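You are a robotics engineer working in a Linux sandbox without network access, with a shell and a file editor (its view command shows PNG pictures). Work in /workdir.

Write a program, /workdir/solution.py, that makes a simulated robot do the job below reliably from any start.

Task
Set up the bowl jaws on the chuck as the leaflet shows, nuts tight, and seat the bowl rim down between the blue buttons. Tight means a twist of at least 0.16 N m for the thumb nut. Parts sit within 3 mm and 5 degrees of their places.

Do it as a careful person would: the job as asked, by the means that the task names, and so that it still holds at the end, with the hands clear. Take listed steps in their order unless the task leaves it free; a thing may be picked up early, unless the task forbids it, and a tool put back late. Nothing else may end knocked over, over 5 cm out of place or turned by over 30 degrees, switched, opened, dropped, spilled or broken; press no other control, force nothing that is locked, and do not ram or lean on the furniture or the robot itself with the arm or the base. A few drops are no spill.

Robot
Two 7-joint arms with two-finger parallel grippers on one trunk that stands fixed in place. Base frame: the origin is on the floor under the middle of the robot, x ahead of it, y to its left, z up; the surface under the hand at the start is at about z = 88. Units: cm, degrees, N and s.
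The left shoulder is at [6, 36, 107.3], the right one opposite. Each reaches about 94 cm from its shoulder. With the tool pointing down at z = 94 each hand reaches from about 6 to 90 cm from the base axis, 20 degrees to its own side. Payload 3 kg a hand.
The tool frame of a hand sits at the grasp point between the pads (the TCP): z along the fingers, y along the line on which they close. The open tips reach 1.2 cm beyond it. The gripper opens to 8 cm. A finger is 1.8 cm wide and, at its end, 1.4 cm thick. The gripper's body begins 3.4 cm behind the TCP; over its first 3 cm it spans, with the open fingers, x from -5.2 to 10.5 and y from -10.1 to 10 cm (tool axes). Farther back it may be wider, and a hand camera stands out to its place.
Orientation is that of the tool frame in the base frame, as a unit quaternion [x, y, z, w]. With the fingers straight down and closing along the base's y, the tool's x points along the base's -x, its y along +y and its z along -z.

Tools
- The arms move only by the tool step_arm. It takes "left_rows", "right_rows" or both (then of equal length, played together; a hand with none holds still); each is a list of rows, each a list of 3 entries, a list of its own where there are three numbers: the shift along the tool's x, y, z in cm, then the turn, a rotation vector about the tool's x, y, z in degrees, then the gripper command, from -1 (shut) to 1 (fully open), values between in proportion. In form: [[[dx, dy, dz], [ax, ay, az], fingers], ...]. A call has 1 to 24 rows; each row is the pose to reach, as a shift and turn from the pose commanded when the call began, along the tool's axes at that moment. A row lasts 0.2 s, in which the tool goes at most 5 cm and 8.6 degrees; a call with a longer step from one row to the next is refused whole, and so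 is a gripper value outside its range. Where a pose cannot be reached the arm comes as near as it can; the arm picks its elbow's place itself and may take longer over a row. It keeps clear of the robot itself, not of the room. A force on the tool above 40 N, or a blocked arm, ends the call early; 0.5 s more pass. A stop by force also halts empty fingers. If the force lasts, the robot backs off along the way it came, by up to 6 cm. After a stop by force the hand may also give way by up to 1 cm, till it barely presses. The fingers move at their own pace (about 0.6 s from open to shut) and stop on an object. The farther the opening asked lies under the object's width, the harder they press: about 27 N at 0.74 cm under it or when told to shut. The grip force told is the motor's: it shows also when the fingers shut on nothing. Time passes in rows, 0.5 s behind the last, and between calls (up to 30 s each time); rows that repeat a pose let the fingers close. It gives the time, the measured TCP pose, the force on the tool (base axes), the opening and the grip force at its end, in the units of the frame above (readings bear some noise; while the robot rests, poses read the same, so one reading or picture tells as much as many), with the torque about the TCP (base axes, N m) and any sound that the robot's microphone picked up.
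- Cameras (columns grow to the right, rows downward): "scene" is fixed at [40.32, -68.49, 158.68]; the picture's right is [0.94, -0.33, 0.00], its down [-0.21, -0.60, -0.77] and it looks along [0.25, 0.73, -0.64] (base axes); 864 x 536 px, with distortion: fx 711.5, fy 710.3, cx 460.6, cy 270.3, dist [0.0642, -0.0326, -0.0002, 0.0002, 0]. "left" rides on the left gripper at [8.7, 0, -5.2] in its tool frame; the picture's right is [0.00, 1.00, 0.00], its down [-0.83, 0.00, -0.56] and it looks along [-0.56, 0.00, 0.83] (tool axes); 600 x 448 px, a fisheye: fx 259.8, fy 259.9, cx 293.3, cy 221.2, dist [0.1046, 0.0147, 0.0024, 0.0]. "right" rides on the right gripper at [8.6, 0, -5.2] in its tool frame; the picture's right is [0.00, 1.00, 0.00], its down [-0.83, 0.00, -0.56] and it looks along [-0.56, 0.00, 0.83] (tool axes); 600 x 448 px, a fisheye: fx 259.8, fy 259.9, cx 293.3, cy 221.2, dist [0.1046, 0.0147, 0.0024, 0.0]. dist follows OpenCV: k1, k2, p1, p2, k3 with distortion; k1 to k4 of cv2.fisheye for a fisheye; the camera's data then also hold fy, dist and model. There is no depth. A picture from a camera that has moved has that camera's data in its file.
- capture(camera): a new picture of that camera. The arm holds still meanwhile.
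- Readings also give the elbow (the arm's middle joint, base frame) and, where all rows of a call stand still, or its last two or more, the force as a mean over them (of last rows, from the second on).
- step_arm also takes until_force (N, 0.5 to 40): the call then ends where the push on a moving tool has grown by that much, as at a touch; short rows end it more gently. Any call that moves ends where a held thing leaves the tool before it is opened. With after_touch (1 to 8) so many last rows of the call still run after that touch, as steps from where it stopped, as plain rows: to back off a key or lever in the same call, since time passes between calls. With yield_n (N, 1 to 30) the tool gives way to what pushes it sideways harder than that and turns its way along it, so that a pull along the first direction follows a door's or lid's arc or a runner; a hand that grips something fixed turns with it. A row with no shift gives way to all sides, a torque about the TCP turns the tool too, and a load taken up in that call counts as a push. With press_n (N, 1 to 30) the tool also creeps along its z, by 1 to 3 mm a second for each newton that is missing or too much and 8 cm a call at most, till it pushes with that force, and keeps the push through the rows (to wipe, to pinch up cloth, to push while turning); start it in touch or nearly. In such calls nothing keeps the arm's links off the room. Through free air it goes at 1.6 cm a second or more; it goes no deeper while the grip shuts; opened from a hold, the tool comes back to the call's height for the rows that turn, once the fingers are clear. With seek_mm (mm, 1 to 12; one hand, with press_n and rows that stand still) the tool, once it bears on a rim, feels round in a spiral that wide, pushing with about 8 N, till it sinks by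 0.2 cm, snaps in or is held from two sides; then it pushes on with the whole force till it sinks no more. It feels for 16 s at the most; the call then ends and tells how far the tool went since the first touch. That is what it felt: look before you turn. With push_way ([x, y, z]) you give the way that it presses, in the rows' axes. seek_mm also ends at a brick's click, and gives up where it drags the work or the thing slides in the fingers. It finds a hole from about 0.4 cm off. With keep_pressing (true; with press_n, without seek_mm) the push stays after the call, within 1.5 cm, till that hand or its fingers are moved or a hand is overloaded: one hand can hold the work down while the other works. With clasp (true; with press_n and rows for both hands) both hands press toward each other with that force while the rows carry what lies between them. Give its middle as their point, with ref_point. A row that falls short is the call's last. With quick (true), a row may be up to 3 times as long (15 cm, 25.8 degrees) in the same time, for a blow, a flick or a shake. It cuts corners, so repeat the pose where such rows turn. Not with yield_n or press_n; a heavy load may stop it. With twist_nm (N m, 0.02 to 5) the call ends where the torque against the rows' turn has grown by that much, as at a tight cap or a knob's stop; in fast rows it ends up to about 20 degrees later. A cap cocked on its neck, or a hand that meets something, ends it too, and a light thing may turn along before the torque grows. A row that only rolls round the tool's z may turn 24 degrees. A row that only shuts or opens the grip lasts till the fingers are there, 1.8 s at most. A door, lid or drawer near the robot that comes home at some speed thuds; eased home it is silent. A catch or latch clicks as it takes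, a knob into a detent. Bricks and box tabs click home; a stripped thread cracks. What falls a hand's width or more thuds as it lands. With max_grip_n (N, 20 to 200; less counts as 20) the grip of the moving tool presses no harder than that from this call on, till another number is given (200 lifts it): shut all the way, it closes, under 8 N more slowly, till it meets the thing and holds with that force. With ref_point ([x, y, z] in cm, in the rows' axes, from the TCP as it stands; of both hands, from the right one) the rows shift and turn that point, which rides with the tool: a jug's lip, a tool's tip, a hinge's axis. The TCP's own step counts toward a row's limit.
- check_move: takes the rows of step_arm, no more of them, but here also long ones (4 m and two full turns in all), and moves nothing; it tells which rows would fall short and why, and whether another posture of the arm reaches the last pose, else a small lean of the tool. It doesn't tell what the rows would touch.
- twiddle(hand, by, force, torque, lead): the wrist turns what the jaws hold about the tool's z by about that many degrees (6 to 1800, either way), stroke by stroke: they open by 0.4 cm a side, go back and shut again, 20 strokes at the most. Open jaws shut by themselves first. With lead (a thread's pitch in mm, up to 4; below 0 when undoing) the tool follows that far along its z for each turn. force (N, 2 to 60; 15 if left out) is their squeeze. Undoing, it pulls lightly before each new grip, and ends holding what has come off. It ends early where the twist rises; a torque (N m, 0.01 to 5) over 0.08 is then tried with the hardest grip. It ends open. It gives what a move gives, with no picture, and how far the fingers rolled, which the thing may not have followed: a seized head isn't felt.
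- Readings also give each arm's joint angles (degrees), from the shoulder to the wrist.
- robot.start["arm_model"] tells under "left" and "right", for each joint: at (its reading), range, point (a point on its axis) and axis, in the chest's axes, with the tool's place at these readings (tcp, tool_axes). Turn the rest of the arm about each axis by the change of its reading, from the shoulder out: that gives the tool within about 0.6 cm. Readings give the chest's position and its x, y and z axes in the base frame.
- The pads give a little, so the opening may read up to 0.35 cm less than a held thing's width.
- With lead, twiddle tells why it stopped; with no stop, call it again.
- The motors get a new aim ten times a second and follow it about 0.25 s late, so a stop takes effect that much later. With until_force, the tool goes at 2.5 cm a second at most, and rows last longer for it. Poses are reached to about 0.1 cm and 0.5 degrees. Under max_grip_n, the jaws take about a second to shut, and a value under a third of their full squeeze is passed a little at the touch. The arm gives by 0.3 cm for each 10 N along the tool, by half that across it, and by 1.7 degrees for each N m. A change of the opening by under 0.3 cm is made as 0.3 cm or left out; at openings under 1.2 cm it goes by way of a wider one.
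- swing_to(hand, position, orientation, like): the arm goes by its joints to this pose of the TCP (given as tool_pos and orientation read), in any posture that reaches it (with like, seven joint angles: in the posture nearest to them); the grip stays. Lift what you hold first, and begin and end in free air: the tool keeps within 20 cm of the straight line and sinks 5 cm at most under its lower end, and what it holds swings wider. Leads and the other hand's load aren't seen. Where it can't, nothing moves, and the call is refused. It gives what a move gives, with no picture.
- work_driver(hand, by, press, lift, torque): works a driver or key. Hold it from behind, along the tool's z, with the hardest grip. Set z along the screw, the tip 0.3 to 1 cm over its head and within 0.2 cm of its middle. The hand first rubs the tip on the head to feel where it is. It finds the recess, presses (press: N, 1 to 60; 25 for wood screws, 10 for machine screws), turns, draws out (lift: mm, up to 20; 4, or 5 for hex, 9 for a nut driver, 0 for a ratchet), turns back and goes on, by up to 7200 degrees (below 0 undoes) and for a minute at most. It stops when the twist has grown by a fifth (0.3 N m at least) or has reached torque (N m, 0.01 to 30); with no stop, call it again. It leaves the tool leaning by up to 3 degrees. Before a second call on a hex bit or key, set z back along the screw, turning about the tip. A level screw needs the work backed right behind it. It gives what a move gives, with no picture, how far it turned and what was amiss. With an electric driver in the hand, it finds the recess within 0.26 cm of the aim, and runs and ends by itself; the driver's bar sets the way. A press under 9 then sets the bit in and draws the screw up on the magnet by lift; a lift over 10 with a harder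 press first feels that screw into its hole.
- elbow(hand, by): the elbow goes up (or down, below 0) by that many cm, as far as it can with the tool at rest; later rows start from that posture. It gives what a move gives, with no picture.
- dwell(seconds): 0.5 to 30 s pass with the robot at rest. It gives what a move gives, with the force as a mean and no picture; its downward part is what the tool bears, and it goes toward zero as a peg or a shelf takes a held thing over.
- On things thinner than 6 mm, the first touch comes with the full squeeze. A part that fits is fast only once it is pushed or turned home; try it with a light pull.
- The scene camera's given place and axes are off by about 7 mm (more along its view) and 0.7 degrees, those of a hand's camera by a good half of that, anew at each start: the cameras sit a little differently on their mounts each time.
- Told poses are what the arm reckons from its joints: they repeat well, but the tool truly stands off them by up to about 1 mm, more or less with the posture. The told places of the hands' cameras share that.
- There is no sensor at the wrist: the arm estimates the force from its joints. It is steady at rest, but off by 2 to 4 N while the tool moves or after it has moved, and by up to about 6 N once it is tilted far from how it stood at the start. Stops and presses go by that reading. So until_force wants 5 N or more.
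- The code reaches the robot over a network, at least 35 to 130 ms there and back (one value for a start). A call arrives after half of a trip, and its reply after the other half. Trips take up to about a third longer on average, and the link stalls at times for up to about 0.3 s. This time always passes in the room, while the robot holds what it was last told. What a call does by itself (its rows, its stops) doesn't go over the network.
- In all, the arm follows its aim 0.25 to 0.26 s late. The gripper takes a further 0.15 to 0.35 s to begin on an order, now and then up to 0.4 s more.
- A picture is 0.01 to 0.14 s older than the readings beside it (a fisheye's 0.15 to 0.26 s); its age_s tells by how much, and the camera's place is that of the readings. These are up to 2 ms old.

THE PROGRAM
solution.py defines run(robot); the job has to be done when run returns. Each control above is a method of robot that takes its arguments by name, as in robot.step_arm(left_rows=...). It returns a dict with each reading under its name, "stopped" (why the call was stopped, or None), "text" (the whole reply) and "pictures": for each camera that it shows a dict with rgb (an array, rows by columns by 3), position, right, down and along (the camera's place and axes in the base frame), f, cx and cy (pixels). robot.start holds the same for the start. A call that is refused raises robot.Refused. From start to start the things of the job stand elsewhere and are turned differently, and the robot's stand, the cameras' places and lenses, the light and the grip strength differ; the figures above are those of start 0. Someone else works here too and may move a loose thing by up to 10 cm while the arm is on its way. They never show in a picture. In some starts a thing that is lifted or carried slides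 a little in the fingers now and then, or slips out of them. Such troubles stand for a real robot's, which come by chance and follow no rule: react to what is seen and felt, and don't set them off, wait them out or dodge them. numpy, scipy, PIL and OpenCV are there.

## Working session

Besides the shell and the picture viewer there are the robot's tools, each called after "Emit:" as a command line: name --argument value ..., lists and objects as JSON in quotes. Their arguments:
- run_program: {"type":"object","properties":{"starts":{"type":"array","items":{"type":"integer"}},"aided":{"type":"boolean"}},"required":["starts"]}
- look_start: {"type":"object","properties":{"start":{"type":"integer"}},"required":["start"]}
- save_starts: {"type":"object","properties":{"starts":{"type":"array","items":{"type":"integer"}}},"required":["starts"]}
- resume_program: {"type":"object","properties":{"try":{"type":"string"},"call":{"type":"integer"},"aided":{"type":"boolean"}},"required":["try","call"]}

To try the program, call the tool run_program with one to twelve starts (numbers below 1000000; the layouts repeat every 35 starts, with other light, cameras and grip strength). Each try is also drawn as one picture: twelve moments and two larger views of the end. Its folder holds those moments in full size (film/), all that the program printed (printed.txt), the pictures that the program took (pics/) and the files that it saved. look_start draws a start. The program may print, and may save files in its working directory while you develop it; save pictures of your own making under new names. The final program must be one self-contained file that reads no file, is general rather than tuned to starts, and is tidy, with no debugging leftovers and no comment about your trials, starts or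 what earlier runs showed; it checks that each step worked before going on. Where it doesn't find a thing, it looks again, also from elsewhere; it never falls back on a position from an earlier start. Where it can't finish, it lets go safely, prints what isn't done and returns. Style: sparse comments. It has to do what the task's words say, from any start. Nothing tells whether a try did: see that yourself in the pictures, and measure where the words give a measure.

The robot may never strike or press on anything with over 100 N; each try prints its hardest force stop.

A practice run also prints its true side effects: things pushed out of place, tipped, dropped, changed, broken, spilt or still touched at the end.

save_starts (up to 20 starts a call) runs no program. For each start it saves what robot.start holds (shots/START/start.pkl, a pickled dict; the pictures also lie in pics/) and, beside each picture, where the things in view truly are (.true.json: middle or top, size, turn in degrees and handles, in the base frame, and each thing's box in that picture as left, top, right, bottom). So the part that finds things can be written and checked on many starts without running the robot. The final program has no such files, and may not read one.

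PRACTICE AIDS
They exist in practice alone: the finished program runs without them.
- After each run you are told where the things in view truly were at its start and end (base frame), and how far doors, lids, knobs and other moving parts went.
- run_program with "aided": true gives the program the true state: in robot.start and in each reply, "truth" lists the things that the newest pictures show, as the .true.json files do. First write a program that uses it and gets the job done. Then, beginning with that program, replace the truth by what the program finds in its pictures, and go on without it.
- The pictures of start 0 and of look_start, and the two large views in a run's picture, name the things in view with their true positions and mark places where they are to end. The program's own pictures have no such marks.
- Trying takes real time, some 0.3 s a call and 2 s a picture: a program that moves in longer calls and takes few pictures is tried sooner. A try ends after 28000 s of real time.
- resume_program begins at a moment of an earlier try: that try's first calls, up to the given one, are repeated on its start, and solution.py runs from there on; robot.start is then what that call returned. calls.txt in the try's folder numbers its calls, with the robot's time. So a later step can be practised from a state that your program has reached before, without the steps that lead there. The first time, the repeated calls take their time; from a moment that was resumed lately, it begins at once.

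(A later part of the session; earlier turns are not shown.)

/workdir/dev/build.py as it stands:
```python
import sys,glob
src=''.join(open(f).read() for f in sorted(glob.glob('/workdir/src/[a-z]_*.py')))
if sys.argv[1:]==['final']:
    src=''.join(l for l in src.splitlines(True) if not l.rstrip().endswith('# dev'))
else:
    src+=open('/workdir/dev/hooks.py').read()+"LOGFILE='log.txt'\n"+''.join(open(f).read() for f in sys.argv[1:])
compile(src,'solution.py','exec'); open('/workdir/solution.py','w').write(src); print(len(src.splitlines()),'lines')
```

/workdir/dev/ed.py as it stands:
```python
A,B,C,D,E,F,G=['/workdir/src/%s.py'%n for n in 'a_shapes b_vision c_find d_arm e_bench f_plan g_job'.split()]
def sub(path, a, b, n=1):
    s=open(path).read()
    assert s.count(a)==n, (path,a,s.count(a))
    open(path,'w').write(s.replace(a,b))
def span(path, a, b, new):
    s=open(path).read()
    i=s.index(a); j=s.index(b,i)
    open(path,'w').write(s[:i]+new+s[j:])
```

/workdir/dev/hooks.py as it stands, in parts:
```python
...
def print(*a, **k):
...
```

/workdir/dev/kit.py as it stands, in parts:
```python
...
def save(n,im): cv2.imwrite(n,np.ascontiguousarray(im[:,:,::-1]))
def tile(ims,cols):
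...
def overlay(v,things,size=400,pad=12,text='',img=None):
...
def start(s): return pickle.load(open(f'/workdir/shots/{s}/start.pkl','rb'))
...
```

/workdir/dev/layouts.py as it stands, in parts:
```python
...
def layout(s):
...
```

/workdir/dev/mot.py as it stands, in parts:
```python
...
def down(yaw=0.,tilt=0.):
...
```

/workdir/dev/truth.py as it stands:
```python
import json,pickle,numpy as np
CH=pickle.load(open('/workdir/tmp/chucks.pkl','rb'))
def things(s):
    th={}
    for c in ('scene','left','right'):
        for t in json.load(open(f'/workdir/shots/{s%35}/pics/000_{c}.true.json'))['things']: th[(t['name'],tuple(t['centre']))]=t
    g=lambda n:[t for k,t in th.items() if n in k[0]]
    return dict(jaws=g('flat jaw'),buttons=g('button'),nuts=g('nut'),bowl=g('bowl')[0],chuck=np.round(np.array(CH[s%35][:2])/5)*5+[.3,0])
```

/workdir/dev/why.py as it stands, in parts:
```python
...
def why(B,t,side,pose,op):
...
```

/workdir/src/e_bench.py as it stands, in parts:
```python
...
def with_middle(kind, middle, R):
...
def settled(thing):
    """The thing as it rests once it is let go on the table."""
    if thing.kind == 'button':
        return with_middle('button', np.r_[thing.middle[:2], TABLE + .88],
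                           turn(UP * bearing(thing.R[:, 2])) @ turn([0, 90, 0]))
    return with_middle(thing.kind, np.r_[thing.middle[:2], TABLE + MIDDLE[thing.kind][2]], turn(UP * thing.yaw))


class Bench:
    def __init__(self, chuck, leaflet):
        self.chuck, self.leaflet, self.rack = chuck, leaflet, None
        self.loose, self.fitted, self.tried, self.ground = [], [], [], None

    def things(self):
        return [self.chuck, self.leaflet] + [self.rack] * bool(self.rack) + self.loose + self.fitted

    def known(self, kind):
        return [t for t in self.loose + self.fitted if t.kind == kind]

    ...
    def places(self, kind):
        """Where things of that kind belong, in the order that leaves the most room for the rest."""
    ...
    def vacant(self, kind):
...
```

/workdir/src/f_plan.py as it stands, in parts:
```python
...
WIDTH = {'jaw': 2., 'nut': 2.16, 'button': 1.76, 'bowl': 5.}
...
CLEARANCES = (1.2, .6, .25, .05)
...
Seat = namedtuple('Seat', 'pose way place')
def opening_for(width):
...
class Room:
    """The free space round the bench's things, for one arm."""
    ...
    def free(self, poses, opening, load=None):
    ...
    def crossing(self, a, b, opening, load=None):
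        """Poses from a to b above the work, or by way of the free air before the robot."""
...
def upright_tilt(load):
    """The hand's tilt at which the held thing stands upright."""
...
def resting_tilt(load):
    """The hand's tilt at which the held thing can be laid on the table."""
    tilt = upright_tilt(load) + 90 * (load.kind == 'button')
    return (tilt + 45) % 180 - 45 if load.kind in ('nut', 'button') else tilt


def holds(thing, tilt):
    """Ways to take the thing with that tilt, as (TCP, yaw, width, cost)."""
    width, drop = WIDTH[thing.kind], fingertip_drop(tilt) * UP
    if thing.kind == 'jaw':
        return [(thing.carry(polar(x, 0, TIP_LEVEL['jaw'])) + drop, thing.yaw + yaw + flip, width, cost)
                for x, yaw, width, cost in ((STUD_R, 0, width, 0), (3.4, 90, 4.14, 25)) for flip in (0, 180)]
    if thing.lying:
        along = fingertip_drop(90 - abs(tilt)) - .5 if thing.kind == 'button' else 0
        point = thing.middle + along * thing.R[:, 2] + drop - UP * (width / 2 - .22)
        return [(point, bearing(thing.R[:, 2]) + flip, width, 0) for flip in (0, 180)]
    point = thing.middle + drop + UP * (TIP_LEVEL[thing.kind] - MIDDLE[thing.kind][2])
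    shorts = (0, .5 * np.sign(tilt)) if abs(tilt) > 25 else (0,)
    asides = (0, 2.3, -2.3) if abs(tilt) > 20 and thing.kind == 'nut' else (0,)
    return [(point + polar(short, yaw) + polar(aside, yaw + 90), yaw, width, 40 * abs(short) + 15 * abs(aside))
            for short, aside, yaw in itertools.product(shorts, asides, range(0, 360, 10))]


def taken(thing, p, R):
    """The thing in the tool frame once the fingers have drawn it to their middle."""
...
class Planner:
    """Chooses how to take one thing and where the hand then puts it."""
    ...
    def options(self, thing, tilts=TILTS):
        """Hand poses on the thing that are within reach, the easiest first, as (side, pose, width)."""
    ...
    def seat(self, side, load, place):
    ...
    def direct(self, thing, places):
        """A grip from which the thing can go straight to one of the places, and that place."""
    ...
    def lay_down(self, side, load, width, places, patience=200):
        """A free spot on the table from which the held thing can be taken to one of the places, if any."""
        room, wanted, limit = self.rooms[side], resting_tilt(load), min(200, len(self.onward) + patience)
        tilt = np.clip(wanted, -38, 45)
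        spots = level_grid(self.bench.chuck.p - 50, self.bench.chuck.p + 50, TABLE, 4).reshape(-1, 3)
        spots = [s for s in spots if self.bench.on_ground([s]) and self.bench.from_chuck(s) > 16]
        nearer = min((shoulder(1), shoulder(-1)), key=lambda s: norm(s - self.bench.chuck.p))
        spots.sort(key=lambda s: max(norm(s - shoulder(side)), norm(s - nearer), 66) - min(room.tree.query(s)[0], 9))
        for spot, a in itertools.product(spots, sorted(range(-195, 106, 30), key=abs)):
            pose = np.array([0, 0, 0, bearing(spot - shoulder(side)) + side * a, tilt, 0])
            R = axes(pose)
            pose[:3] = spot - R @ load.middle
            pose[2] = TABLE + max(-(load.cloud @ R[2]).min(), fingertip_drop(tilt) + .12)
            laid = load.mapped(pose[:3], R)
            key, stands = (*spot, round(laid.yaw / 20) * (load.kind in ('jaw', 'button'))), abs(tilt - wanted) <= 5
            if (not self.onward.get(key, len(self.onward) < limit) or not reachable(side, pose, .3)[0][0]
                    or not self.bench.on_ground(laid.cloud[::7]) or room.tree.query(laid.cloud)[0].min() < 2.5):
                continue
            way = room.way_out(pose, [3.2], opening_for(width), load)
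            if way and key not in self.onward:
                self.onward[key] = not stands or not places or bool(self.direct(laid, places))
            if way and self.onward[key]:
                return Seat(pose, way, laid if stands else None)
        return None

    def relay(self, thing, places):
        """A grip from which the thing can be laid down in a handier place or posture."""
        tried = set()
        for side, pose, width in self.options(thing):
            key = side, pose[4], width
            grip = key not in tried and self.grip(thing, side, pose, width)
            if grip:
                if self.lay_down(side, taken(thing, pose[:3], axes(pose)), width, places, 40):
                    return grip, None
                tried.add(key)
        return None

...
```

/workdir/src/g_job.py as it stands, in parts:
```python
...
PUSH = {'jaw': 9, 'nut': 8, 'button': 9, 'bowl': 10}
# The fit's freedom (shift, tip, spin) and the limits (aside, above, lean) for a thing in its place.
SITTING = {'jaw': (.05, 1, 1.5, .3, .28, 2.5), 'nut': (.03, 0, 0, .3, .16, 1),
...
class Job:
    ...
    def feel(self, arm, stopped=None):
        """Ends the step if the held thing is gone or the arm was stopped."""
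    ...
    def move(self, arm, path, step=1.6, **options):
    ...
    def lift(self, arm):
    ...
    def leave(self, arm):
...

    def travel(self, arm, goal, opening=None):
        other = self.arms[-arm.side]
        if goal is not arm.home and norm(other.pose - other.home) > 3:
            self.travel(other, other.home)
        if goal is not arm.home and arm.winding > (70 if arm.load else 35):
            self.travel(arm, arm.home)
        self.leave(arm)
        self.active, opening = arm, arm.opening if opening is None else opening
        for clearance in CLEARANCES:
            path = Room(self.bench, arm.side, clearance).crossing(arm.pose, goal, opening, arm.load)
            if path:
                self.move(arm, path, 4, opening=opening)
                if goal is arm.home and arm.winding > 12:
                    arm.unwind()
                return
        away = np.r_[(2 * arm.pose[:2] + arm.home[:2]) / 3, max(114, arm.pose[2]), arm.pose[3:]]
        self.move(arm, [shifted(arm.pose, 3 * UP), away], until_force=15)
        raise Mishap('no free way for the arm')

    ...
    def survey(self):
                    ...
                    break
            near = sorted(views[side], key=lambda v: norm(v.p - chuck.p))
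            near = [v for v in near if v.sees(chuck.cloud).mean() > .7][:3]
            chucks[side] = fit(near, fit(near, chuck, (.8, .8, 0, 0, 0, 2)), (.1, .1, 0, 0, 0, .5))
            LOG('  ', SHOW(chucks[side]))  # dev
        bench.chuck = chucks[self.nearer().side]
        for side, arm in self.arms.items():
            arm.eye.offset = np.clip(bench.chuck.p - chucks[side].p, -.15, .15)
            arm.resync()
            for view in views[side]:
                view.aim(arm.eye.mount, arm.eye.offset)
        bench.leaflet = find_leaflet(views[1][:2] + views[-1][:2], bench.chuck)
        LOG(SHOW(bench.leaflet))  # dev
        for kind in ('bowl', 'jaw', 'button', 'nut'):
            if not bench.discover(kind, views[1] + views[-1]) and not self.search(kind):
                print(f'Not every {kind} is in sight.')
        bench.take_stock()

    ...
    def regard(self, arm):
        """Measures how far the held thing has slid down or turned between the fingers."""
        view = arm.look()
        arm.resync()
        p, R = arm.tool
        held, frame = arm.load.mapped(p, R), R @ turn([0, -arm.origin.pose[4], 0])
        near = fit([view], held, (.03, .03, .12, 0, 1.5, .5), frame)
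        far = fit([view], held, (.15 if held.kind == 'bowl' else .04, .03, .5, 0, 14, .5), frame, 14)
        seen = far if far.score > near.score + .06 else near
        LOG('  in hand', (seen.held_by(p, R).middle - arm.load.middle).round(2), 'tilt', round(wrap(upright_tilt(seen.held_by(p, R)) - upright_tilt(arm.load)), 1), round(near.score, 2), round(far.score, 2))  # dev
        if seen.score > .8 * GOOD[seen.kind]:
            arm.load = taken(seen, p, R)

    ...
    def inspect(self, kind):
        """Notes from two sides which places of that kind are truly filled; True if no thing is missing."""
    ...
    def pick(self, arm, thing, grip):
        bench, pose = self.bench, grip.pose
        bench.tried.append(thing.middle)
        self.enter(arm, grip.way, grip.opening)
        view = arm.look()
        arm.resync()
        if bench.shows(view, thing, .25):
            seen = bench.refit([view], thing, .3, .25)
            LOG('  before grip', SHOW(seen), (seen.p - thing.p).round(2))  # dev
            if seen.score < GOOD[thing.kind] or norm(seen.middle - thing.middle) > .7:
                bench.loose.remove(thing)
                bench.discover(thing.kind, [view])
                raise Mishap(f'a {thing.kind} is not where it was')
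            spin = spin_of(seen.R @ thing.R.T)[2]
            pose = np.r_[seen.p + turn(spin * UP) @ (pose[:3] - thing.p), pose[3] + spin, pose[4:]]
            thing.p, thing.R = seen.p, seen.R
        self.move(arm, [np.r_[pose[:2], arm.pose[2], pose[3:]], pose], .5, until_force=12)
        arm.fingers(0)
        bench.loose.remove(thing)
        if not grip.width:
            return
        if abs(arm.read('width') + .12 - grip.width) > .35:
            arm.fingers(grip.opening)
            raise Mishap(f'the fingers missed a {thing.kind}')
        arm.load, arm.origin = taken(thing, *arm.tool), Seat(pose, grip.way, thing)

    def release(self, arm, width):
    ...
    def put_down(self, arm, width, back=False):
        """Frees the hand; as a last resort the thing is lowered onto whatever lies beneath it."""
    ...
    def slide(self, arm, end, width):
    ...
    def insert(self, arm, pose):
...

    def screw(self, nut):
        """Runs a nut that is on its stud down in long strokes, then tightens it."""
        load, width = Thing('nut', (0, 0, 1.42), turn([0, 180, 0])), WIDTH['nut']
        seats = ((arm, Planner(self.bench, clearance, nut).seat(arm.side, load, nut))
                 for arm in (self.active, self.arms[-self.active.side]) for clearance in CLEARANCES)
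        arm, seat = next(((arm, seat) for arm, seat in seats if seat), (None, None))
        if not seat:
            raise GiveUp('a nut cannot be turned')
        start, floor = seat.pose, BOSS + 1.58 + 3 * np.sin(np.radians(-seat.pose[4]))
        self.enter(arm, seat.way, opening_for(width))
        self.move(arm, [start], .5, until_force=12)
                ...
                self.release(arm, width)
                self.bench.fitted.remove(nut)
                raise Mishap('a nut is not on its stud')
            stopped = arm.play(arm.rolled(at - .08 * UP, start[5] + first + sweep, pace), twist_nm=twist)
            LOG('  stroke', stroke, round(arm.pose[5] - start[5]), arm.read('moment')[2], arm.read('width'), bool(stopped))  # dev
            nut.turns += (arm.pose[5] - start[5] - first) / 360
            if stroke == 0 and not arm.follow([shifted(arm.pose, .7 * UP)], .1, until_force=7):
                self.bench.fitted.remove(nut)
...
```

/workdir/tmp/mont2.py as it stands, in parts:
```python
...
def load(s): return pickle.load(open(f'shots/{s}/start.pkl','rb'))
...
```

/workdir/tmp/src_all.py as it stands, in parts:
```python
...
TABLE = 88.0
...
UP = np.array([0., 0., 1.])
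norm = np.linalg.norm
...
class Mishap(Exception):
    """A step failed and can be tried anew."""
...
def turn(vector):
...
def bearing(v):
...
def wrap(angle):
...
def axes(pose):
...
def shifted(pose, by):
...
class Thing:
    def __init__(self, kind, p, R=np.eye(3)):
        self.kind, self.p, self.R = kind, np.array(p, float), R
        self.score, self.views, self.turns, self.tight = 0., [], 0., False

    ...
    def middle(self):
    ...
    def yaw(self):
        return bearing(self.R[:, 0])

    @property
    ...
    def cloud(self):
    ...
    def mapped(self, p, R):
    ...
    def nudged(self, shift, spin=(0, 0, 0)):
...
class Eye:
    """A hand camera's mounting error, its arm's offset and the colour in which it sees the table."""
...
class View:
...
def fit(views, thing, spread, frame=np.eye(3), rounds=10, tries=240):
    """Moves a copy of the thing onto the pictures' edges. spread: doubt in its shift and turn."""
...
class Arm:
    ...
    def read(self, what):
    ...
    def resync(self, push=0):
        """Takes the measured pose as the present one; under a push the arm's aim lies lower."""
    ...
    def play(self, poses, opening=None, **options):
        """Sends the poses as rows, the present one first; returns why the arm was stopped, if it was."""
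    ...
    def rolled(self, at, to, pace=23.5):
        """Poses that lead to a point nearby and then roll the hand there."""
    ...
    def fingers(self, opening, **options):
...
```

```bash
cd /workdir && show(){ n=$(grep -n "$2" runs/$1/log.txt | head -1 | cut -d: -f1); sed -n "$((n-$3)),$((n+$4))p" runs/$1/log.txt | grep -vE "free|^    [lr] [0-9.]+ [12] " | sed -E "s/'push_way': \[[^]]*\]//; s/stopped in row ([0-9]+).*: the ([a-z]+).*/STOP \1 \2/; s/  +/ /g" | cut -c1-200; echo; }; show 027_start99 "passed its limit" 30 0; show 027_start103 "MISHAP the arm fell" 14 0;  show 027_start73 "passed its limit" 9 0
```

```text
 r 291.3 15 [ 74.77 4.97 100.79 30.79 -5. -190. ] {} err [-0.12 -0. -0.02] [-0.3 1.3 -1.1] F [0.8, -1.6, -0.9] J [ 15 54 31 52 -26 73 -182] w 3.3 
 r 296.6 15 [ 74.77 4.97 100.71 30.79 -5. 100. ] {'twist_nm': 0.45} err [-0. 0.12 0.18] [-1.2 0. -0.7] F [13.1, 4.5, 0.1] J [ 36 52 -10 51 8 72 97] w 2.02 
 stroke 1 290 -0.15 2.02 False
 r 303.0 15 [ 74.77 4.97 100.74 30.79 -5. -190. ] {} err [-0.09 -0.16 -0.2 ] [-0. 0.5 -1. ] F [1.0, -0.9, 0.1] J [ 16 55 30 50 -26 75 -182] w 3.3 
 r 308.9 15 [ 74.77 4.97 100.66 30.79 -5. 100. ] {'twist_nm': 0.45} err [ 0.02 0.14 -0.16] [-0.1 0.1 -0.9] F [14.0, 10.9, 0.2] J [35 53 -9 48 8 74 96] w 2.02 
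 stroke 2 290 0.03 2.02 False
 r 315.7 15 [ 74.77 4.97 100.74 30.79 -5. -190. ] {} err [-0.14 -0.28 -0.05] [-0.5 0.8 -0.7] F [0.2, -0.5, 0.0] J [ 15 54 31 52 -27 74 -182] w 3.3 
 r 321.2 15 [ 74.77 4.97 100.66 30.79 -5. 100. ] {'twist_nm': 0.45} err [0.02 0.11 0.02] [-0.8 0.3 -1. ] F [14.3, 12.0, 0.2] J [36 52 -9 50 8 72 96] w 1.99 
 stroke 3 290 -0.07 1.99 False
 r 327.7 15 [ 74.77 4.97 100.74 30.79 -5. -190. ] {} err [-0.12 -0.42 -0.02] [-0.4 0.5 -0. ] F [-0.2, -0.7, 0.0] J [ 15 54 31 51 -26 74 -181] w 3.3 
 r 333.4 15 [ 74.77 4.97 100.66 30.79 -5. 100. ] {'twist_nm': 0.45} err [-0.02 0.15 -0.02] [-0.7 -0.1 -0.3] F [17.6, 16.9, 0.1] J [36 52 -9 50 8 72 97] w 1.99 
 stroke 4 290 -0.11 1.99 False
 r 339.9 15 [ 74.77 4.97 100.74 30.79 -5. -190. ] {} err [-0.22 -0.54 -0.04] [-0.4 -0. 0.4] F [0.4, -0.5, 0.3] J [ 16 54 30 51 -26 75 -181] w 3.3 
 r 343.8 15 [ 74.77 4.97 100.66 30.79 -5. 100. ] {'twist_nm': 0.45} err [0.2 0.44 0.17] [ -1.6 -1.3 -138. ] F [1.3, 2.1, 0.4] J [ 26 53 10 49 -8 72 -35] w 1.95 STOP 9 force

 r 362.7 15 [ 74.8 4.94 100.66 30.75 -5. 100. ] {'twist_nm': 0.45} err [ 0.02 0.26 -0.01] [-0.4 0. -0.1] F [13.1, 14.0, 0.3] J [35 53 -9 49 8 73 97] w 2.02 
 stroke 3 290 -0.18 2.02 False
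 r 369.2 15 [ 74.8 4.94 100.74 30.75 -5. -190. ] {} err [-0.18 -0.48 0.07] [-0.1 0.1 -0.2] F [0.1, -2.2, -0.2] J [ 15 54 31 51 -26 75 -182] w 3.23 
 r 375.6 15 [ 74.8 4.94 100.66 30.75 -5. 100. ] {'twist_nm': 0.45} err [-0.03 0.34 0.05] [-0.6 0.4 -0.4] F [19.8, 20.6, -1.1] J [35 52 -9 50 8 73 97] w 2.02 
 stroke 4 290 -0.1 2.02 False
 r 382.1 15 [ 74.8 4.94 100.74 30.75 -5. -190. ] {} err [-0.22 -0.88 -0.05] [-0.1 -0.6 0.2] F [1.7, -0.6, -0.2] J [ 15 54 31 51 -26 76 -181] w 3.31 
MISHAP the arm fell short

 l 1011.3 15 [ 70.7 14.37 100.48 -18.48 0. -100. ] {} err [ 0.52 -0.01 0.06] [ 0.6 -0.2 -0.2] F [-0.1, 2.8, -1.6] J [22 27 -4 90 2 62 99] w 3.33 
 l 1016.4 15 [ 70.7 14.37 100.4 -18.48 0. 190. ] {'twist_nm': 0.45} err [-0.06 -0.03 -0.04] [ 0.1 0.1 -0.2] F [-19.4, 6.6, 1.1] J [ -15 34 42 90 -24 65 -176] w 1.99 
 stroke 6 290 -0.04 1.99 False
 l 1022.9 15 [ 70.7 14.37 100.48 -18.48 0. -100. ] {} err [ 0.58 -0.01 0.07] [ 0.4 -0.3 0.8] F [-0.1, 1.5, -1.6] J [22 28 -4 90 2 62 98] w 3.31 
 l 1027.7 15 [ 70.7 14.37 100.4 -18.48 0. 190. ] {'twist_nm': 0.45} err [ 0.12 -0. 0.02] [ -0.1 0.4 -41.1] F [0.5, 0.8, -1.0] J [ -9 31 34 91 -19 64 -138] w 2.04 STOP 14 force
```

```bash
cd /workdir && grep -E "^FETCH nut|MISHAP|depth|found nut" runs/027_start98/log.txt | sed -E "s/  +/ /g; s/p=//; s/ s=[0-9.]+//" | cut -c1-120 | sed -n '5,30p;$p'; echo; grep -E "^FETCH nut" runs/026_start73/log.txt | sed -E "s/  +/ /g" | cut -c1-120; n=$(grep -n "depth" runs/027_start98/log.txt | sed -n 8p | cut -d: -f1); sed -n "$((n-4)),$((n))p" runs/027_start98/log.txt | sed -E "s/'push_way': \[[^]]*\]//; s/  +/ /g" | cut -c1-190
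```

```text
 depth 0.12
MISHAP a jaw slipped out of the fingers
 depth -0.02
 depth -0.05
 depth 0.0
FETCH nut [ 54.8 -36.06 88. ] yaw=0.0 lean=0.0 -1 [ 54.8 -36.1 89.4 20. 0. 0. ] to [74.94 -0. 99.5 ]
MISHAP a nut slipped out of the fingers
 found nut [73.61 -4.52 97.7 ] yaw=0.0 lean=0.0
 found nut [73.6 -4.53 97.7 ] yaw=0.0 lean=0.0
FETCH nut [ 65.16 -40.08 88. ] yaw=0.0 lean=0.0 -1 [ 65.2 -40.1 89.4 20. 0. 0. ] to [74.94 -0. 99.5 ]
 depth -0.13
FETCH nut [ 67.45 -31.61 88. ] yaw=0.0 lean=0.0 -1 [ 67.4 -31.6 89.4 20. 0. 0. ] to [70.65 4.3 99.5 ]
 depth -0.06
FETCH nut [ 79.36 -38.07 88. ] yaw=0.0 lean=0.0 -1 [ 79.4 -38.1 89.4 20. 0. 0. ] to [70.64 -4.3 99.5 ]
 depth -0.07
FETCH nut [73.6 -4.53 97.7 ] yaw=0.0 lean=0.0 -1 [73.6 -4.5 99.2 20. -8. 0. ] to None
FETCH nut [56.68 18.02 88. ] yaw=71.3 lean=0.0 1 [ 56.7 18. 89.4 -40. 0. 0. ] to [66.34 0.01 99.5 ]
 depth -0.61
MISHAP a nut came off at a light pull
FETCH nut [56.67 14.08 88. ] yaw=-8.8 lean=0.0 1 [ 56.7 14.1 89.4 -40. 0. 0. ] to [66.34 0.01 99.5 ]
MISHAP a nut slipped out of the fingers
 found nut [53.78 4.18 88. ] yaw=0.0 lean=0.0
 found nut [53.79 4.17 88. ] yaw=0.0 lean=0.0
FETCH nut [53.79 4.17 88. ] yaw=0.0 lean=0.0 1 [ 53.8 4.2 89.4 -20. 0. 0. ] to [66.34 0.01 99.5 ]
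 depth -0.63
MISHAP a nut came off at a light pull
MISHAP a nut slipped out of the fingers

FETCH nut p=[ 63.45 -27.07 88. ] yaw=0.0 lean=0.0 s=0.82 -1 [ 63.4 -27.1 89.4 30. 0. 0. ] to [70.68 5.73 99.5 ]
FETCH nut p=[ 64.72 -22.15 88. ] yaw=0.0 lean=0.0 s=0.85 -1 [ 64.7 -22.1 89.4 30. 0. 0. ] to [66.39 10.04 99.5 ]
FETCH nut p=[ 74.3 -24.45 88. ] yaw=0.0 lean=0.0 s=0.88 -1 [ 74.3 -24.4 89.4 40. 0. 0. ] to None
FETCH nut p=[56.81 24.12 88. ] yaw=-65.6 lean=0.0 s=0.00 1 [ 56.8 24.1 89.4 -30. 0. 0. ] to [74.99 10.02 99.5 ]
FETCH nut p=[ 77.32 -32.12 88. ] yaw=0.0 lean=0.0 s=0.86 -1 [ 77.3 -32.1 89.4 20. 0. 0. ] to None
FETCH nut p=[55.66 20.63 88. ] yaw=0.0 lean=0.0 s=0.87 1 [ 55.7 20.6 89.4 -40. 0. 0. ] to [70.69 14.33 99.5 ]
 in hand [-0.02 -0.05 0.05] tilt -0.2 0.88 0.88
 l 873.8 7 [ 66.33 -0.03 102.24 -30.82 0. -100. ] {'until_force': 12} err [0.03 0.02 0.03] [-0.3 -0.1 -0.3] F [-1.0, -0.9, -0.1] J [ 24 30 9 83 -5 67 103] w 1.97 
 l 876.3 10 [ 66.33 -0.03 102.24 -30.82 0. -100. ] {'press_n': 8, } err [ 0.02 0.03 -1.54] [-0.3 -0.1 -0.3] F [0.5, 0.0, 0.6] J [ 24 31 9 84 -5 66 103] w 1.97 
 l 881.7 24 [ 66.37 0.07 100.7 -30.82 0. 72.21] {'press_n': 8, } err [-0.03 -0.08 -0.32] [-0.3 -0.2 0.2] F [-3.0, 1.0, 6.9] J [ 4 35 35 84 -21 66 -61] w 1.97 
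 depth -0.61
```

```bash
cd /workdir && cat > tmp/e1.py <<'EOF'
import sys; sys.path.insert(0,'dev')
from ed import *
sub(A,"self.score, self.views, self.turns, self.tight = 0., [], 0., False","self.score, self.views, self.turns = 0., [], 0.\n        self.tight = self.upset = False")
sub(A,"        return bearing(self.R[:, 0])\n","        return bearing(self.R[:, 2 if self.lying else 0])\n")
span(E,"    if thing.kind == 'button':\n        return with_middle('button', np.r_[thing.middle[:2], TABLE + .88]","\n\nclass Bench",
"""    lean = 90 if thing.kind == 'button' else 90 * round(thing.lean / 90)
    laid = with_middle(thing.kind, thing.middle, turn(UP * thing.yaw) @ turn([0, lean, 0]))
    laid.upset = thing.upset and lean > 0
    return laid.nudged(UP * (TABLE - laid.cloud[:, 2].min()))
""")
sub(F,"""    return (tilt + 45) % 180 - 45 if""","""    if load.upset:
        return next(t for t in wrap(tilt + np.array([0, 90, -90, 180])) if -43 <= t <= 50)
    return (tilt + 45) % 180 - 45 if""")
sub(F,"return [(point, bearing(thing.R[:, 2]) + flip, width, 0) for flip in (0, 180)]","return [(point, thing.yaw + flip, width, 0) for flip in (0, 180)]")
sub(F,"""            key, stands = (*spot, round(laid.yaw / 20) * (load.kind in ('jaw', 'button'))), abs(tilt - wanted) <= 5
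""","""            key = *spot, round(laid.lean / 90), round(laid.yaw / 20) * (load.kind == 'jaw' or laid.lying)
""")
sub(F,"""                self.onward[key] = not stands or not places or bool(self.direct(laid, places))
            if way and self.onward[key]:
                return Seat(pose, way, laid if stands else None)
""","""                rests = settled(laid)
                self.onward[key] = not stands or not places or bool(
                    self.relay(rests, []) if rests.upset else self.direct(rests, places))
            if way and self.onward[key]:
                return Seat(pose, way, laid if stands else None)
""")
sub(F,"""        tilt = np.clip(wanted, -38, 45)
""","""        tilt = np.clip(wanted, -38, 45)
        stands = abs(tilt - wanted) <= 5
""")
sub(F,"""            key = side, pose[4], width
            grip = key not in tried and self.grip(thing, side, pose, width)
            if grip:
                if self.lay_down(side, taken(thing, pose[:3], axes(pose)), width, places, 40):
""","""            key, load = (side, pose[4], width), taken(thing, pose[:3], axes(pose))
            if thing.upset and abs(wrap(upright_tilt(load) - resting_tilt(load))) > thing.lean - 45:
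                continue
            grip = key not in tried and self.grip(thing, side, pose, width)
            if grip:
                if self.lay_down(side, load, width, places, 40):
""")
sub(G,"""                self.bench.fitted.remove(nut)
                arm.load, arm.origin = load, Seat(start, seat.way, None)
                self.put_down(arm, width)
                raise Mishap('a nut came off at a light pull')
""","""                self.bench.fitted.remove(nut)
                arm.load, arm.origin = load.nudged(0, (180, 0, 0)), Seat(start, seat.way, None)
                arm.load.upset = True
                self.put_down(arm, width)
                raise Mishap('a nut came off at a light pull and will be turned over')
""")
sub(G,"""            arm.resync()
            self.feel(arm, arm.play(arm.rolled(at, start[5] + first)))
            arm.fingers(0)
""","""            poses = arm.rolled(at, start[5] + first)
            self.feel(arm, arm.play(poses))
            arm.resync()
            if norm(arm.pose[:3] - at) > .08:
                self.move(arm, poses[-1:])
            arm.fingers(0)
""")
EOF
python tmp/e1.py && cat > tmp/t.py <<'EOF'
import sys,time; sys.path.insert(0,'dev')
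from why import *
from layouts import *
import inspect,layouts
print([n for n,f in vars(layouts).items() if inspect.isfunction(f) and f.__module__=='layouts'])
EOF
python tmp/t.py; cat dev/layouts.py | head -48
```

```text
['layout']
import sys; sys.path.insert(0,'/workdir/dev')
from kit import *
from truth import things
def layout(s):
    f=f'/workdir/tmp/lay{s}.pkl'; T=things(s)
    if not os.path.exists(f):
        S=start(s); V=[]
        for h in ('left','right'):
            e=Eye(); v=View(S['pictures'][h],e,(np.array(S[h+'_tool_pos']),Rotation.from_quat(S[h+'_orientation']).as_matrix()),8.); e.wood=wood_colour(v); V.append(v)
        c=find_chuck(V); l=find_leaflet(V,c); B=Bench(c,l); B.discover('nut',V[1:])
        pickle.dump((l.p-c.p,l.yaw,l.score,[n.p for n in B.loose]),open(f,'wb'))
    d,yaw,sc,nuts=pickle.load(open(f,'rb'))
    c=Thing('chuck',(T['chuck'][0]+.27,T['chuck'][1],TABLE)); B=Bench(c,Thing('leaflet',c.p+d,turn(UP*yaw)))
    for t in T['jaws']: B.loose.append(Thing('jaw',np.r_[t['centre'][:2],TABLE]-polar(6.3,t['yaw']),turn(UP*t['yaw'])))
    for t in T['buttons']:
        if t['tilt']<10: B.loose.append(Thing('button',(*t['centre'][:2],RACK)))
        else:
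            a=t['yaw']+90
            B.loose.append(with_middle('button',np.r_[t['centre'][:2],TABLE+.88]+polar(.35,a),turn(UP*a)@turn([0,90,0])))
    N=[np.r_[t['centre'][:2],TABLE] for t in T['nuts']]; N+=[p for p in nuts if min(norm(p-q) for q in N)>2.5]
    N=[p+[.5,-.25,0] if p[0]>89 else p for p in N]
    B.loose+=[Thing('nut',p) for p in N[:4]]+[Thing('bowl',(*T['bowl']['centre'][:2],TABLE))]
    B.take_stock(); return B
if __name__=='__main__':
    for s in map(int,sys.argv[1:]):
        B=layout(s%35)
        if s>=35:
            r=np.random.default_rng(s); B.loose=[t.nudged(np.r_[r.normal(0,.12,2),0],UP*r.normal(0,.7)) for t in B.loose]
        t0=time.time(); out=[]; last={1:np.array([38.,46,120,0,0,0]),-1:np.array([38.,-46,120,0,0,0])}; home=dict(last)
        for kind in COUNT:
            out.append('|')
            while B.vacant(kind) and any(t.kind==kind for t in B.loose):
                p=plan(B,kind)
                if not p: pickle.dump((B,kind),open(f'/workdir/tmp/fail{s}{kind}.pkl','wb')); out.append('FAIL'+str([t.p.round() for t in B.loose if t.kind==kind])); B.fitted+=B.vacant(kind); B.loose=[t for t in B.loose if t.kind!=kind]; break
                if not p[1].width: out.append('DRAG'+str(p[1].pose.round())); p[0].p=p[0].p+np.r_[(p[2].pose-p[1].pose)[:2],0]; continue
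                t,g,place=p; load=taken(t,g.pose[:3],axes(g.pose)); op=g.opening; note=''
                if not Room(B,-g.side,.25).crossing(last[-g.side],home[-g.side],4): note+='!H'
                last[-g.side]=home[-g.side]
                if not Room(B,g.side,.25).crossing(last[g.side],g.way[2],op): note+='!A'
                B.loose.remove(t)
                for m in CLEARANCES:
                    P=Planner(B,m); seat=P.seat(g.side,load,place) if place else P.lay_down(g.side,load,g.width,B.vacant(kind))
                    if seat: break
                if not seat: out.append('!NOSEAT'+str(t.p.round())); B.loose.append(t); pickle.dump((B,kind),open(f'/workdir/tmp/fail{s}{kind}.pkl','wb')); B.loose.remove(t); B.fitted.append(B.vacant(kind)[0]); continue
                if not Room(B,g.side,.25).crossing(g.way[2],seat.way[2],op,load): note+='!C'
                last[g.side]=seat.way[2]
                if not seat.place: out.append('TOPPLE'+str(t.p.round())); B.fitted.append(B.vacant(kind)[0]); continue
                (B.fitted if place else B.loose).append(seat.place)
```

```bash
cd /workdir && cat > tmp/flip.py <<'EOF'
import sys,time; sys.path.insert(0,'dev')
from layouts import *
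for s in map(int,sys.argv[1:]):
  for side in (1,-1):
    B=layout(s); B.fitted=B.places('jaw'); B.loose=[t for t in B.loose if t.kind!='jaw']
    nuts=sorted([t for t in B.loose if t.kind=='nut'],key=lambda t:t.p[0]); B.loose=[t for t in B.loose if t.kind!='nut']+nuts[-(s%3):]*bool(s%3)
    B.fitted+=B.places('nut')[:3-s%3]
    load=Thing('nut',(0,0,1.42),turn([0,180,0])).nudged(0,(180,0,0)); load.upset=True; out=[]; t0=time.time(); sd=side
    for k in range(5):
        seat=next(filter(None,(Planner(B,c).lay_down(sd,load,2.16,pl) for pl in (B.vacant('nut'),[]) for c in CLEARANCES)),None)
        if not seat or not seat.place: out.append('NOSEAT'); break
        t=settled(seat.place); out.append(f'lay{seat.pose[[0,1,4]].round()}L{t.lean:.0f}'); 
        keep=[x for x in B.loose if x.kind=='nut']; B.loose.append(t); t.score=1
        p=None
        for c,how in ((1.2,'direct'),(.6,'direct'),(1.2,'relay'),(.6,'relay'),(.25,'direct'),(.25,'relay')):
            p=getattr(Planner(B,c,t),how)(t,B.vacant('nut'))
            if p: break
        if not p: out.append('NOPLAN'); break
        g,place=p; sd=g.side; out.append(f"{'LR'[sd<0]}{g.pose[4]:.0f}")
        if place: out.append('OK'); break
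        load=taken(t,g.pose[:3],axes(g.pose)); B.loose.remove(t)
    print(s,side,' '.join(out).replace('. ',' ').replace('.]',']'),round(time.time()-t0))
EOF
for s in 0 3 15 28 13 23; do python tmp/flip.py $s > tmp/f$s.txt 2>&1 & done; wait; cat tmp/f{0,3,15,28,13,23}.txt | cut -c1-200
```

```text
Still running in the background as job /tmp/bash_jobs.1000/9689f8436008 (pid 5955).
```

```bash
cd /workdir && nproc; cat tmp/f{0,3,15,28,13,23}.txt | cut -c1-200; ps aux | grep flip.py | grep -v grep | wc -l
```

```text
2
0 1 lay[57 20  0]L180 NOPLAN 465
0 -1 lay[57 20  0]L180 NOPLAN 108
15 1 lay[62 25  0]L180 NOPLAN 361
15 -1 lay[ 66 -19   0]L180 NOPLAN 95
13 1 lay[57 15  0]L180 NOPLAN 480
13 -1 lay[57 15  0]L180 NOPLAN 101
3
```

```bash
cd /workdir && pkill -f flip.py; cat > tmp/t.py <<'EOF'
import sys,time; sys.path.insert(0,'dev')
from why import *
B=layout(0); B.fitted=B.places('jaw'); B.loose=[t for t in B.loose if t.kind not in('jaw','nut')]
t=with_middle('nut',np.array([57,20,88.6]),turn([0,180,0])); t.upset=True; t=settled(t); B.loose.append(t); print(t.p,t.lean,t.middle)
P=Planner(B,.6,t); t0=time.time(); O=P.options(t); print(len(O),time.time()-t0); n=0
for side,pose,w in O:
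    load=taken(t,pose[:3],axes(pose))
    if abs(wrap(upright_tilt(load) - resting_tilt(load))) > t.lean - 45: continue
    n+=1
    if n<4 or n%60==0: print(side,pose.round(1),round(upright_tilt(load)),resting_tilt(load),why(B,t,side,pose,3.26),bool(P.grip(t,side,pose,w)))
print(n,time.time()-t0)
EOF
timeout 200 python tmp/t.py
```

```text
[57.  20.  89.2] 180.0 [57.  20.  88.6]
2943 0.1679239273071289
1 [ 57.   20.   89.7 -40.   50.    0. ] -130 -40.00000000000003 10:jaw,11:chuck,11:jaw,4:chuck,4:jaw False
1 [ 57.   20.   89.7 -30.   50.    0. ] -130 -40.0 10:jaw,11:chuck,11:jaw,4:chuck,4:jaw False
1 [ 57.   20.   89.7 -50.   50.    0. ] -130 -40.00000000000003 10:jaw,11:chuck,11:jaw,4:chuck,4:jaw False
1 [57.  20.  89.6 50.  55.   0. ] -125 -35.0 4:jaw,5:table False
-1 [ 56.5  20.1  89.7 170.   50.    0. ] -130 -40.0  False
1 [57.  17.7 89.7  0.  50.   0. ] -130 -40.00000000000003 10:jaw,11:chuck,11:jaw,4:chuck,4:jaw False
-1 [ 56.6  17.7  89.7 170.   50.    0. ] -130 -40.0  False
-1 [ 55.2  18.5  89.6 130.   55.    0. ] -125 -35.0 5:table False
1 [58.9 18.6 89.7 40.  50.   0. ] -130 -40.00000000000003 11:jaw,2:chuck,3:chuck,4:chuck,4:jaw False
-1 [ 56.9  17.6  89.7 190.   50.    0. ] -130 -40.0  False
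-1 [ 56.5  17.7  89.6 180.   55.    0. ] -125 -35.0 5:table False
492 0.4301774501800537
```

```bash
cd /workdir && cat > tmp/e1.py <<'EOF'
import sys; sys.path.insert(0,'dev')
from ed import *
sub(A,"self.score, self.views, self.turns = 0., [], 0.\n        self.tight = self.upset = False","self.score, self.views, self.turns, self.tight = 0., [], 0., False")
sub(E,"    laid.upset = thing.upset and lean > 0\n","")
sub(E,"lean = 90 if thing.kind == 'button' else 90 * round(thing.lean / 90)\n    laid = with_middle(thing.kind, thing.middle, turn(UP * thing.yaw) @ turn([0, lean, 0]))","laid = with_middle(thing.kind, thing.middle, turn(UP * thing.yaw) @ turn([0, 90 * (thing.kind == 'button'), 0]))")
sub(F,"""    if load.upset:
        return next(t for t in wrap(tilt + np.array([0, 90, -90, 180])) if -43 <= t <= 50)
""","")
sub(F,"key = *spot, round(laid.lean / 90), round(laid.yaw / 20) * (load.kind == 'jaw' or laid.lying)","key = *spot, round(laid.yaw / 20) * (load.kind in ('jaw', 'button'))")
sub(F,"""                rests = settled(laid)
                self.onward[key] = not stands or not places or bool(
                    self.relay(rests, []) if rests.upset else self.direct(rests, places))
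""","""                self.onward[key] = not stands or not places or bool(self.direct(settled(laid), places))
""")
sub(F,"""            key, load = (side, pose[4], width), taken(thing, pose[:3], axes(pose))
            if thing.upset and abs(wrap(upright_tilt(load) - resting_tilt(load))) > thing.lean - 45:
                continue
""","""            key = side, pose[4], width
""")
sub(F,"if self.lay_down(side, load, width, places, 40):","if self.lay_down(side, taken(thing, pose[:3], axes(pose)), width, places, 40):")
sub(G,"""                arm.load, arm.origin = load.nudged(0, (180, 0, 0)), Seat(start, seat.way, None)
                arm.load.upset = True
                self.put_down(arm, width)
                raise Mishap('a nut came off at a light pull and will be turned over')
""","""                arm.load, arm.origin = load, Seat(start, seat.way, None)
                self.turn_over(arm)
                raise Mishap('a nut came off at a light pull and was turned over')
""")
sub(G,"""    def travel(self, arm, goal, opening=None):
        other = self.arms[-arm.side]
        if goal is not arm.home and norm(other.pose - other.home) > 3:
""","""    def travel(self, arm, goal, opening=None, alone=True):
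        other = self.arms[-arm.side]
        if alone and goal is not arm.home and norm(other.pose - other.home) > 3:
""")
sub(G,"""    def screw(self, nut):""","""    def turn_over(self, giver):
        \"\"\"Passes the held nut to the other hand, which takes it from its other face and lays it down.\"\"\"
        taker, width, meeting = self.arms[-giver.side], WIDTH['nut'], np.array([self.bench.chuck.p[0] - 9, 0, 114])
        try:
            self.lift(giver)
            self.regard(giver)
            for arm, load, opening in ((giver, giver.load, None), (taker, HELD_NUT, opening_for(width))):
                angles = (90 * arm.side, 90, 45)
                pose = np.r_[meeting - axes(np.r_[0, 0, 0, angles]) @ load.middle, angles]
                self.travel(arm, shifted(pose, [0, 8 * arm.side, 0]), opening, alone=arm is giver)
                arm.way = [arm.pose]
                self.move(arm, [pose], .5, until_force=10)
            taker.fingers(0)
            if abs(taker.read('width') - width) < .35:
                taker.load, taker.origin = HELD_NUT, giver.origin
            self.release(giver if taker.load else taker, width)
        finally:
            holder = taker if taker.load else giver
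            self.leave(self.arms[-holder.side])
            self.leave(holder)
            self.travel(holder, holder.home)
            self.put_down(holder, width)

    def screw(self, nut):""")
sub(G,"        load, width = Thing('nut', (0, 0, 1.42), turn([0, 180, 0])), WIDTH['nut']\n        seats = ((arm, Planner(self.bench, clearance, nut).seat(arm.side, load, nut))","        width = WIDTH['nut']\n        seats = ((arm, Planner(self.bench, clearance, nut).seat(arm.side, HELD_NUT, nut))")
sub(G,"arm.load, arm.origin = load, Seat(start","arm.load, arm.origin = HELD_NUT, Seat(start")
sub(G,"# The fit's freedom","HELD_NUT = Thing('nut', (0, 0, 1.42), turn([0, 180, 0]))\n# The fit's freedom")
EOF
python tmp/e1.py; cat > tmp/t.py <<'EOF'
import sys,time; sys.path.insert(0,'dev')
from why import *
B=layout(0); B.fitted=B.places('jaw'); B.loose=[t for t in B.loose if t.kind not in('jaw','nut')]
for x in (58,61.6):
 for side in (1,-1):
  home=np.array([38.,46*side,120,0,0,0]); o=[]
  for roll in range(-135,136,45):
    p=np.array([x,.8*side,114,90*side,90,roll]); q=shifted(p,[0,8*side,0]); R=Room(B,side,1.2)
    c=R.crossing(home,q,3.3)
    o.append(f"{roll}:{int(R.free([p,q],3.3))}{len(c) if c else 'x'}")
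  print(x,side,*o)
EOF
timeout 200 python tmp/t.py
```

```text
58 1 -135:0x -90:0x -45:12 0:12 45:12 90:12 135:12
58 -1 -135:12 -90:12 -45:12 0:12 45:12 90:0x 135:0x
61.6 1 -135:0x -90:0x -45:12 0:12 45:12 90:12 135:12
61.6 -1 -135:12 -90:12 -45:12 0:12 45:12 90:0x 135:0x
```

```bash
cd /workdir && python - <<'EOF'
import sys; sys.path.insert(0,'dev')
from ed import *
sub(G,"angles = (90 * arm.side, 90, 45)","angles = (90 * arm.side, 90, 45 + 45 * arm.side)")
sub(G,"            if not grip.width:\n                self.slide(","            if kind == 'nut' and grip.width and not vars(self).get('flipped'): self.flipped = 1; return self.turn_over(arm)  # dev\n            if not grip.width:\n                self.slide(")
EOF
cat > dev/inhand.py <<'EOF'
import sys,re,glob,pickle; sys.path.insert(0,'/workdir/dev')
from kit import *
def lv(d,n):
    D=pickle.load(open(f'{d}/v{n:03d}.pkl','rb')); e=Eye(); vars(e).update(D['eye']); return View(D['picture'],e,D['tool'],D['width']),D
def cases(runs,kinds=('button',)):
    """first in-hand view after each pick: (dir, view, nominal load, pick tilt, logged tilt, first depth)"""
    for d in sorted(sum([glob.glob(f'/workdir/runs/{a}*') for a in runs],[])):
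        cur=None
        for l in open(d+'/log.txt'):
            w=l.split()
            if not w: continue
            if w[0]=='FETCH':
                m=re.match(r'FETCH (\w+) p=\[(.*?)\] yaw=(\S+) lean=(\S+) s=\S+ (-?1) \[(.*?)\]',l); cur=None
                if m[1] in kinds and float(m[4])<1:
                    t=Thing(m[1],np.array(m[2].split(),float),turn(UP*float(m[3]))); pose=np.array(m[6].split(),float)
                    cur=dict(d=d,load=taken(t,pose[:3],axes(pose)),tilt=pose[4])
            elif w[0]=='view': n=int(w[1])
            elif w[:2]==['in','hand'] and cur and 'n' not in cur: cur.update(n=n,seen=float(w[-3]),near=float(w[-2]),far=float(w[-1]))
            elif w[0]=='depth' and cur and 'n' in cur: cur['depth']=float(w[1]); yield cur; cur=None
if __name__=='__main__':
    C=[c for c in cases(['027']) if abs(c['seen'])>9]; ims=[]
    for c in C[:8]:
        v,D=lv(c['d'],c['n']); p,R=D['tool']; t=c['load'].mapped(p+v.eye.offset,R)
        ims.append(overlay(v,[t],280,14,f"{c['d'][-3:]} t{c['tilt']:.0f} s{c['seen']:.0f}"))
    save('/workdir/tmp/z.png',tile(ims,4))
EOF
timeout 300 python dev/inhand.py
```

```text
(no output)
```

View /workdir/tmp/z.png

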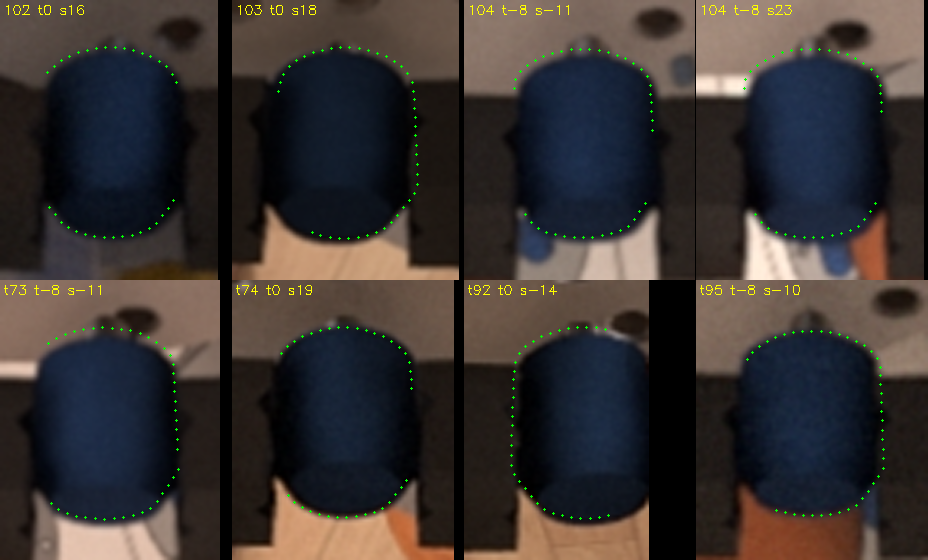

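```bash
cd /workdir && cat > tmp/t.py <<'EOF'
import sys; sys.path.insert(0,'dev')
from inhand import *
Z=[]
for c in cases(['026','027']):
    v,D=lv(c['d'],c['n']); p,R=D['tool']; p=p+v.eye.offset; t=c['load'].mapped(p,R); fr=R@turn([0,-c['tilt'],0])
    s=fit([v],t,(0,.03,.35,0,0,0),fr); z=(fr.T@(s.middle-t.middle))[2]; Z.append((c['tilt'],z,s.score,c['depth'],c['seen']))
Z=np.array(Z); print(len(Z))
for t in np.unique(Z[:,0]):
    z=Z[Z[:,0]==t]; print(t,len(z),'z',np.percentile(z[:,1],[0,10,50,90,100]).round(2),'s',z[:,2].min().round(2),'miss',(z[:,3]>.25).sum(),'miss w/o tilt',((z[:,3]>.25)&(abs(z[:,4])<5)).sum())
N=np.array([(c['seen'],c['far']-c['near'],c['depth']) for c in cases(['025','026','027'],('nut',))]); print(len(N),N[N[:,1]>.04].round(2).tolist())
EOF
timeout 500 python tmp/t.py
```

```text
153
-22.0 2 z [0.03 0.04 0.06 0.08 0.08] s 0.74 miss 0 miss w/o tilt 0
-15.0 9 z [-0.04 -0.01  0.02  0.08  0.15] s 0.68 miss 4 miss w/o tilt 2
-8.0 26 z [-0.21 -0.13 -0.05  0.01  0.14] s 0.66 miss 9 miss w/o tilt 5
0.0 89 z [-0.22 -0.11 -0.04  0.05  0.24] s 0.59 miss 9 miss w/o tilt 3
8.0 8 z [-0.1  -0.06 -0.01  0.08  0.17] s 0.69 miss 0 miss w/o tilt 0
15.0 2 z [0.1  0.1  0.1  0.11 0.11] s 0.83 miss 0 miss w/o tilt 0
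22.0 7 z [-0.31 -0.19  0.06  0.13  0.21] s 0.65 miss 0 miss w/o tilt 0
28.0 3 z [-0.28 -0.19  0.17  0.24  0.26] s 0.77 miss 0 miss w/o tilt 0
34.0 4 z [-0.08 -0.07  0.03  0.23  0.27] s 0.76 miss 0 miss w/o tilt 0
40.0 3 z [-0.03 -0.03 -0.02  0.46  0.59] s 0.82 miss 0 miss w/o tilt 0
115 [[-2.4, 0.06, 0.04], [-2.4, 0.04, -0.12], [-1.5, 0.04, -0.16], [-8.7, 0.09, 0.02]]
```

```bash
cd /workdir && python - <<'EOF'
import sys; sys.path.insert(0,'dev')
from ed import *
span(G,"        near = fit([view], held, (.03","        seen = far if",
"""        swing = 0 if held.kind == 'button' else 14  # a button's outline does not show its tilt
        near = fit([view], held, (.02, .03, .12, 0, swing / 10, .5), frame)
        far = fit([view], held, (.15 if held.kind == 'bowl' else .03, .03, .5, 0, swing, .5), frame, 14)
""")
EOF
python dev/build.py
```

```text
1506 lines
```

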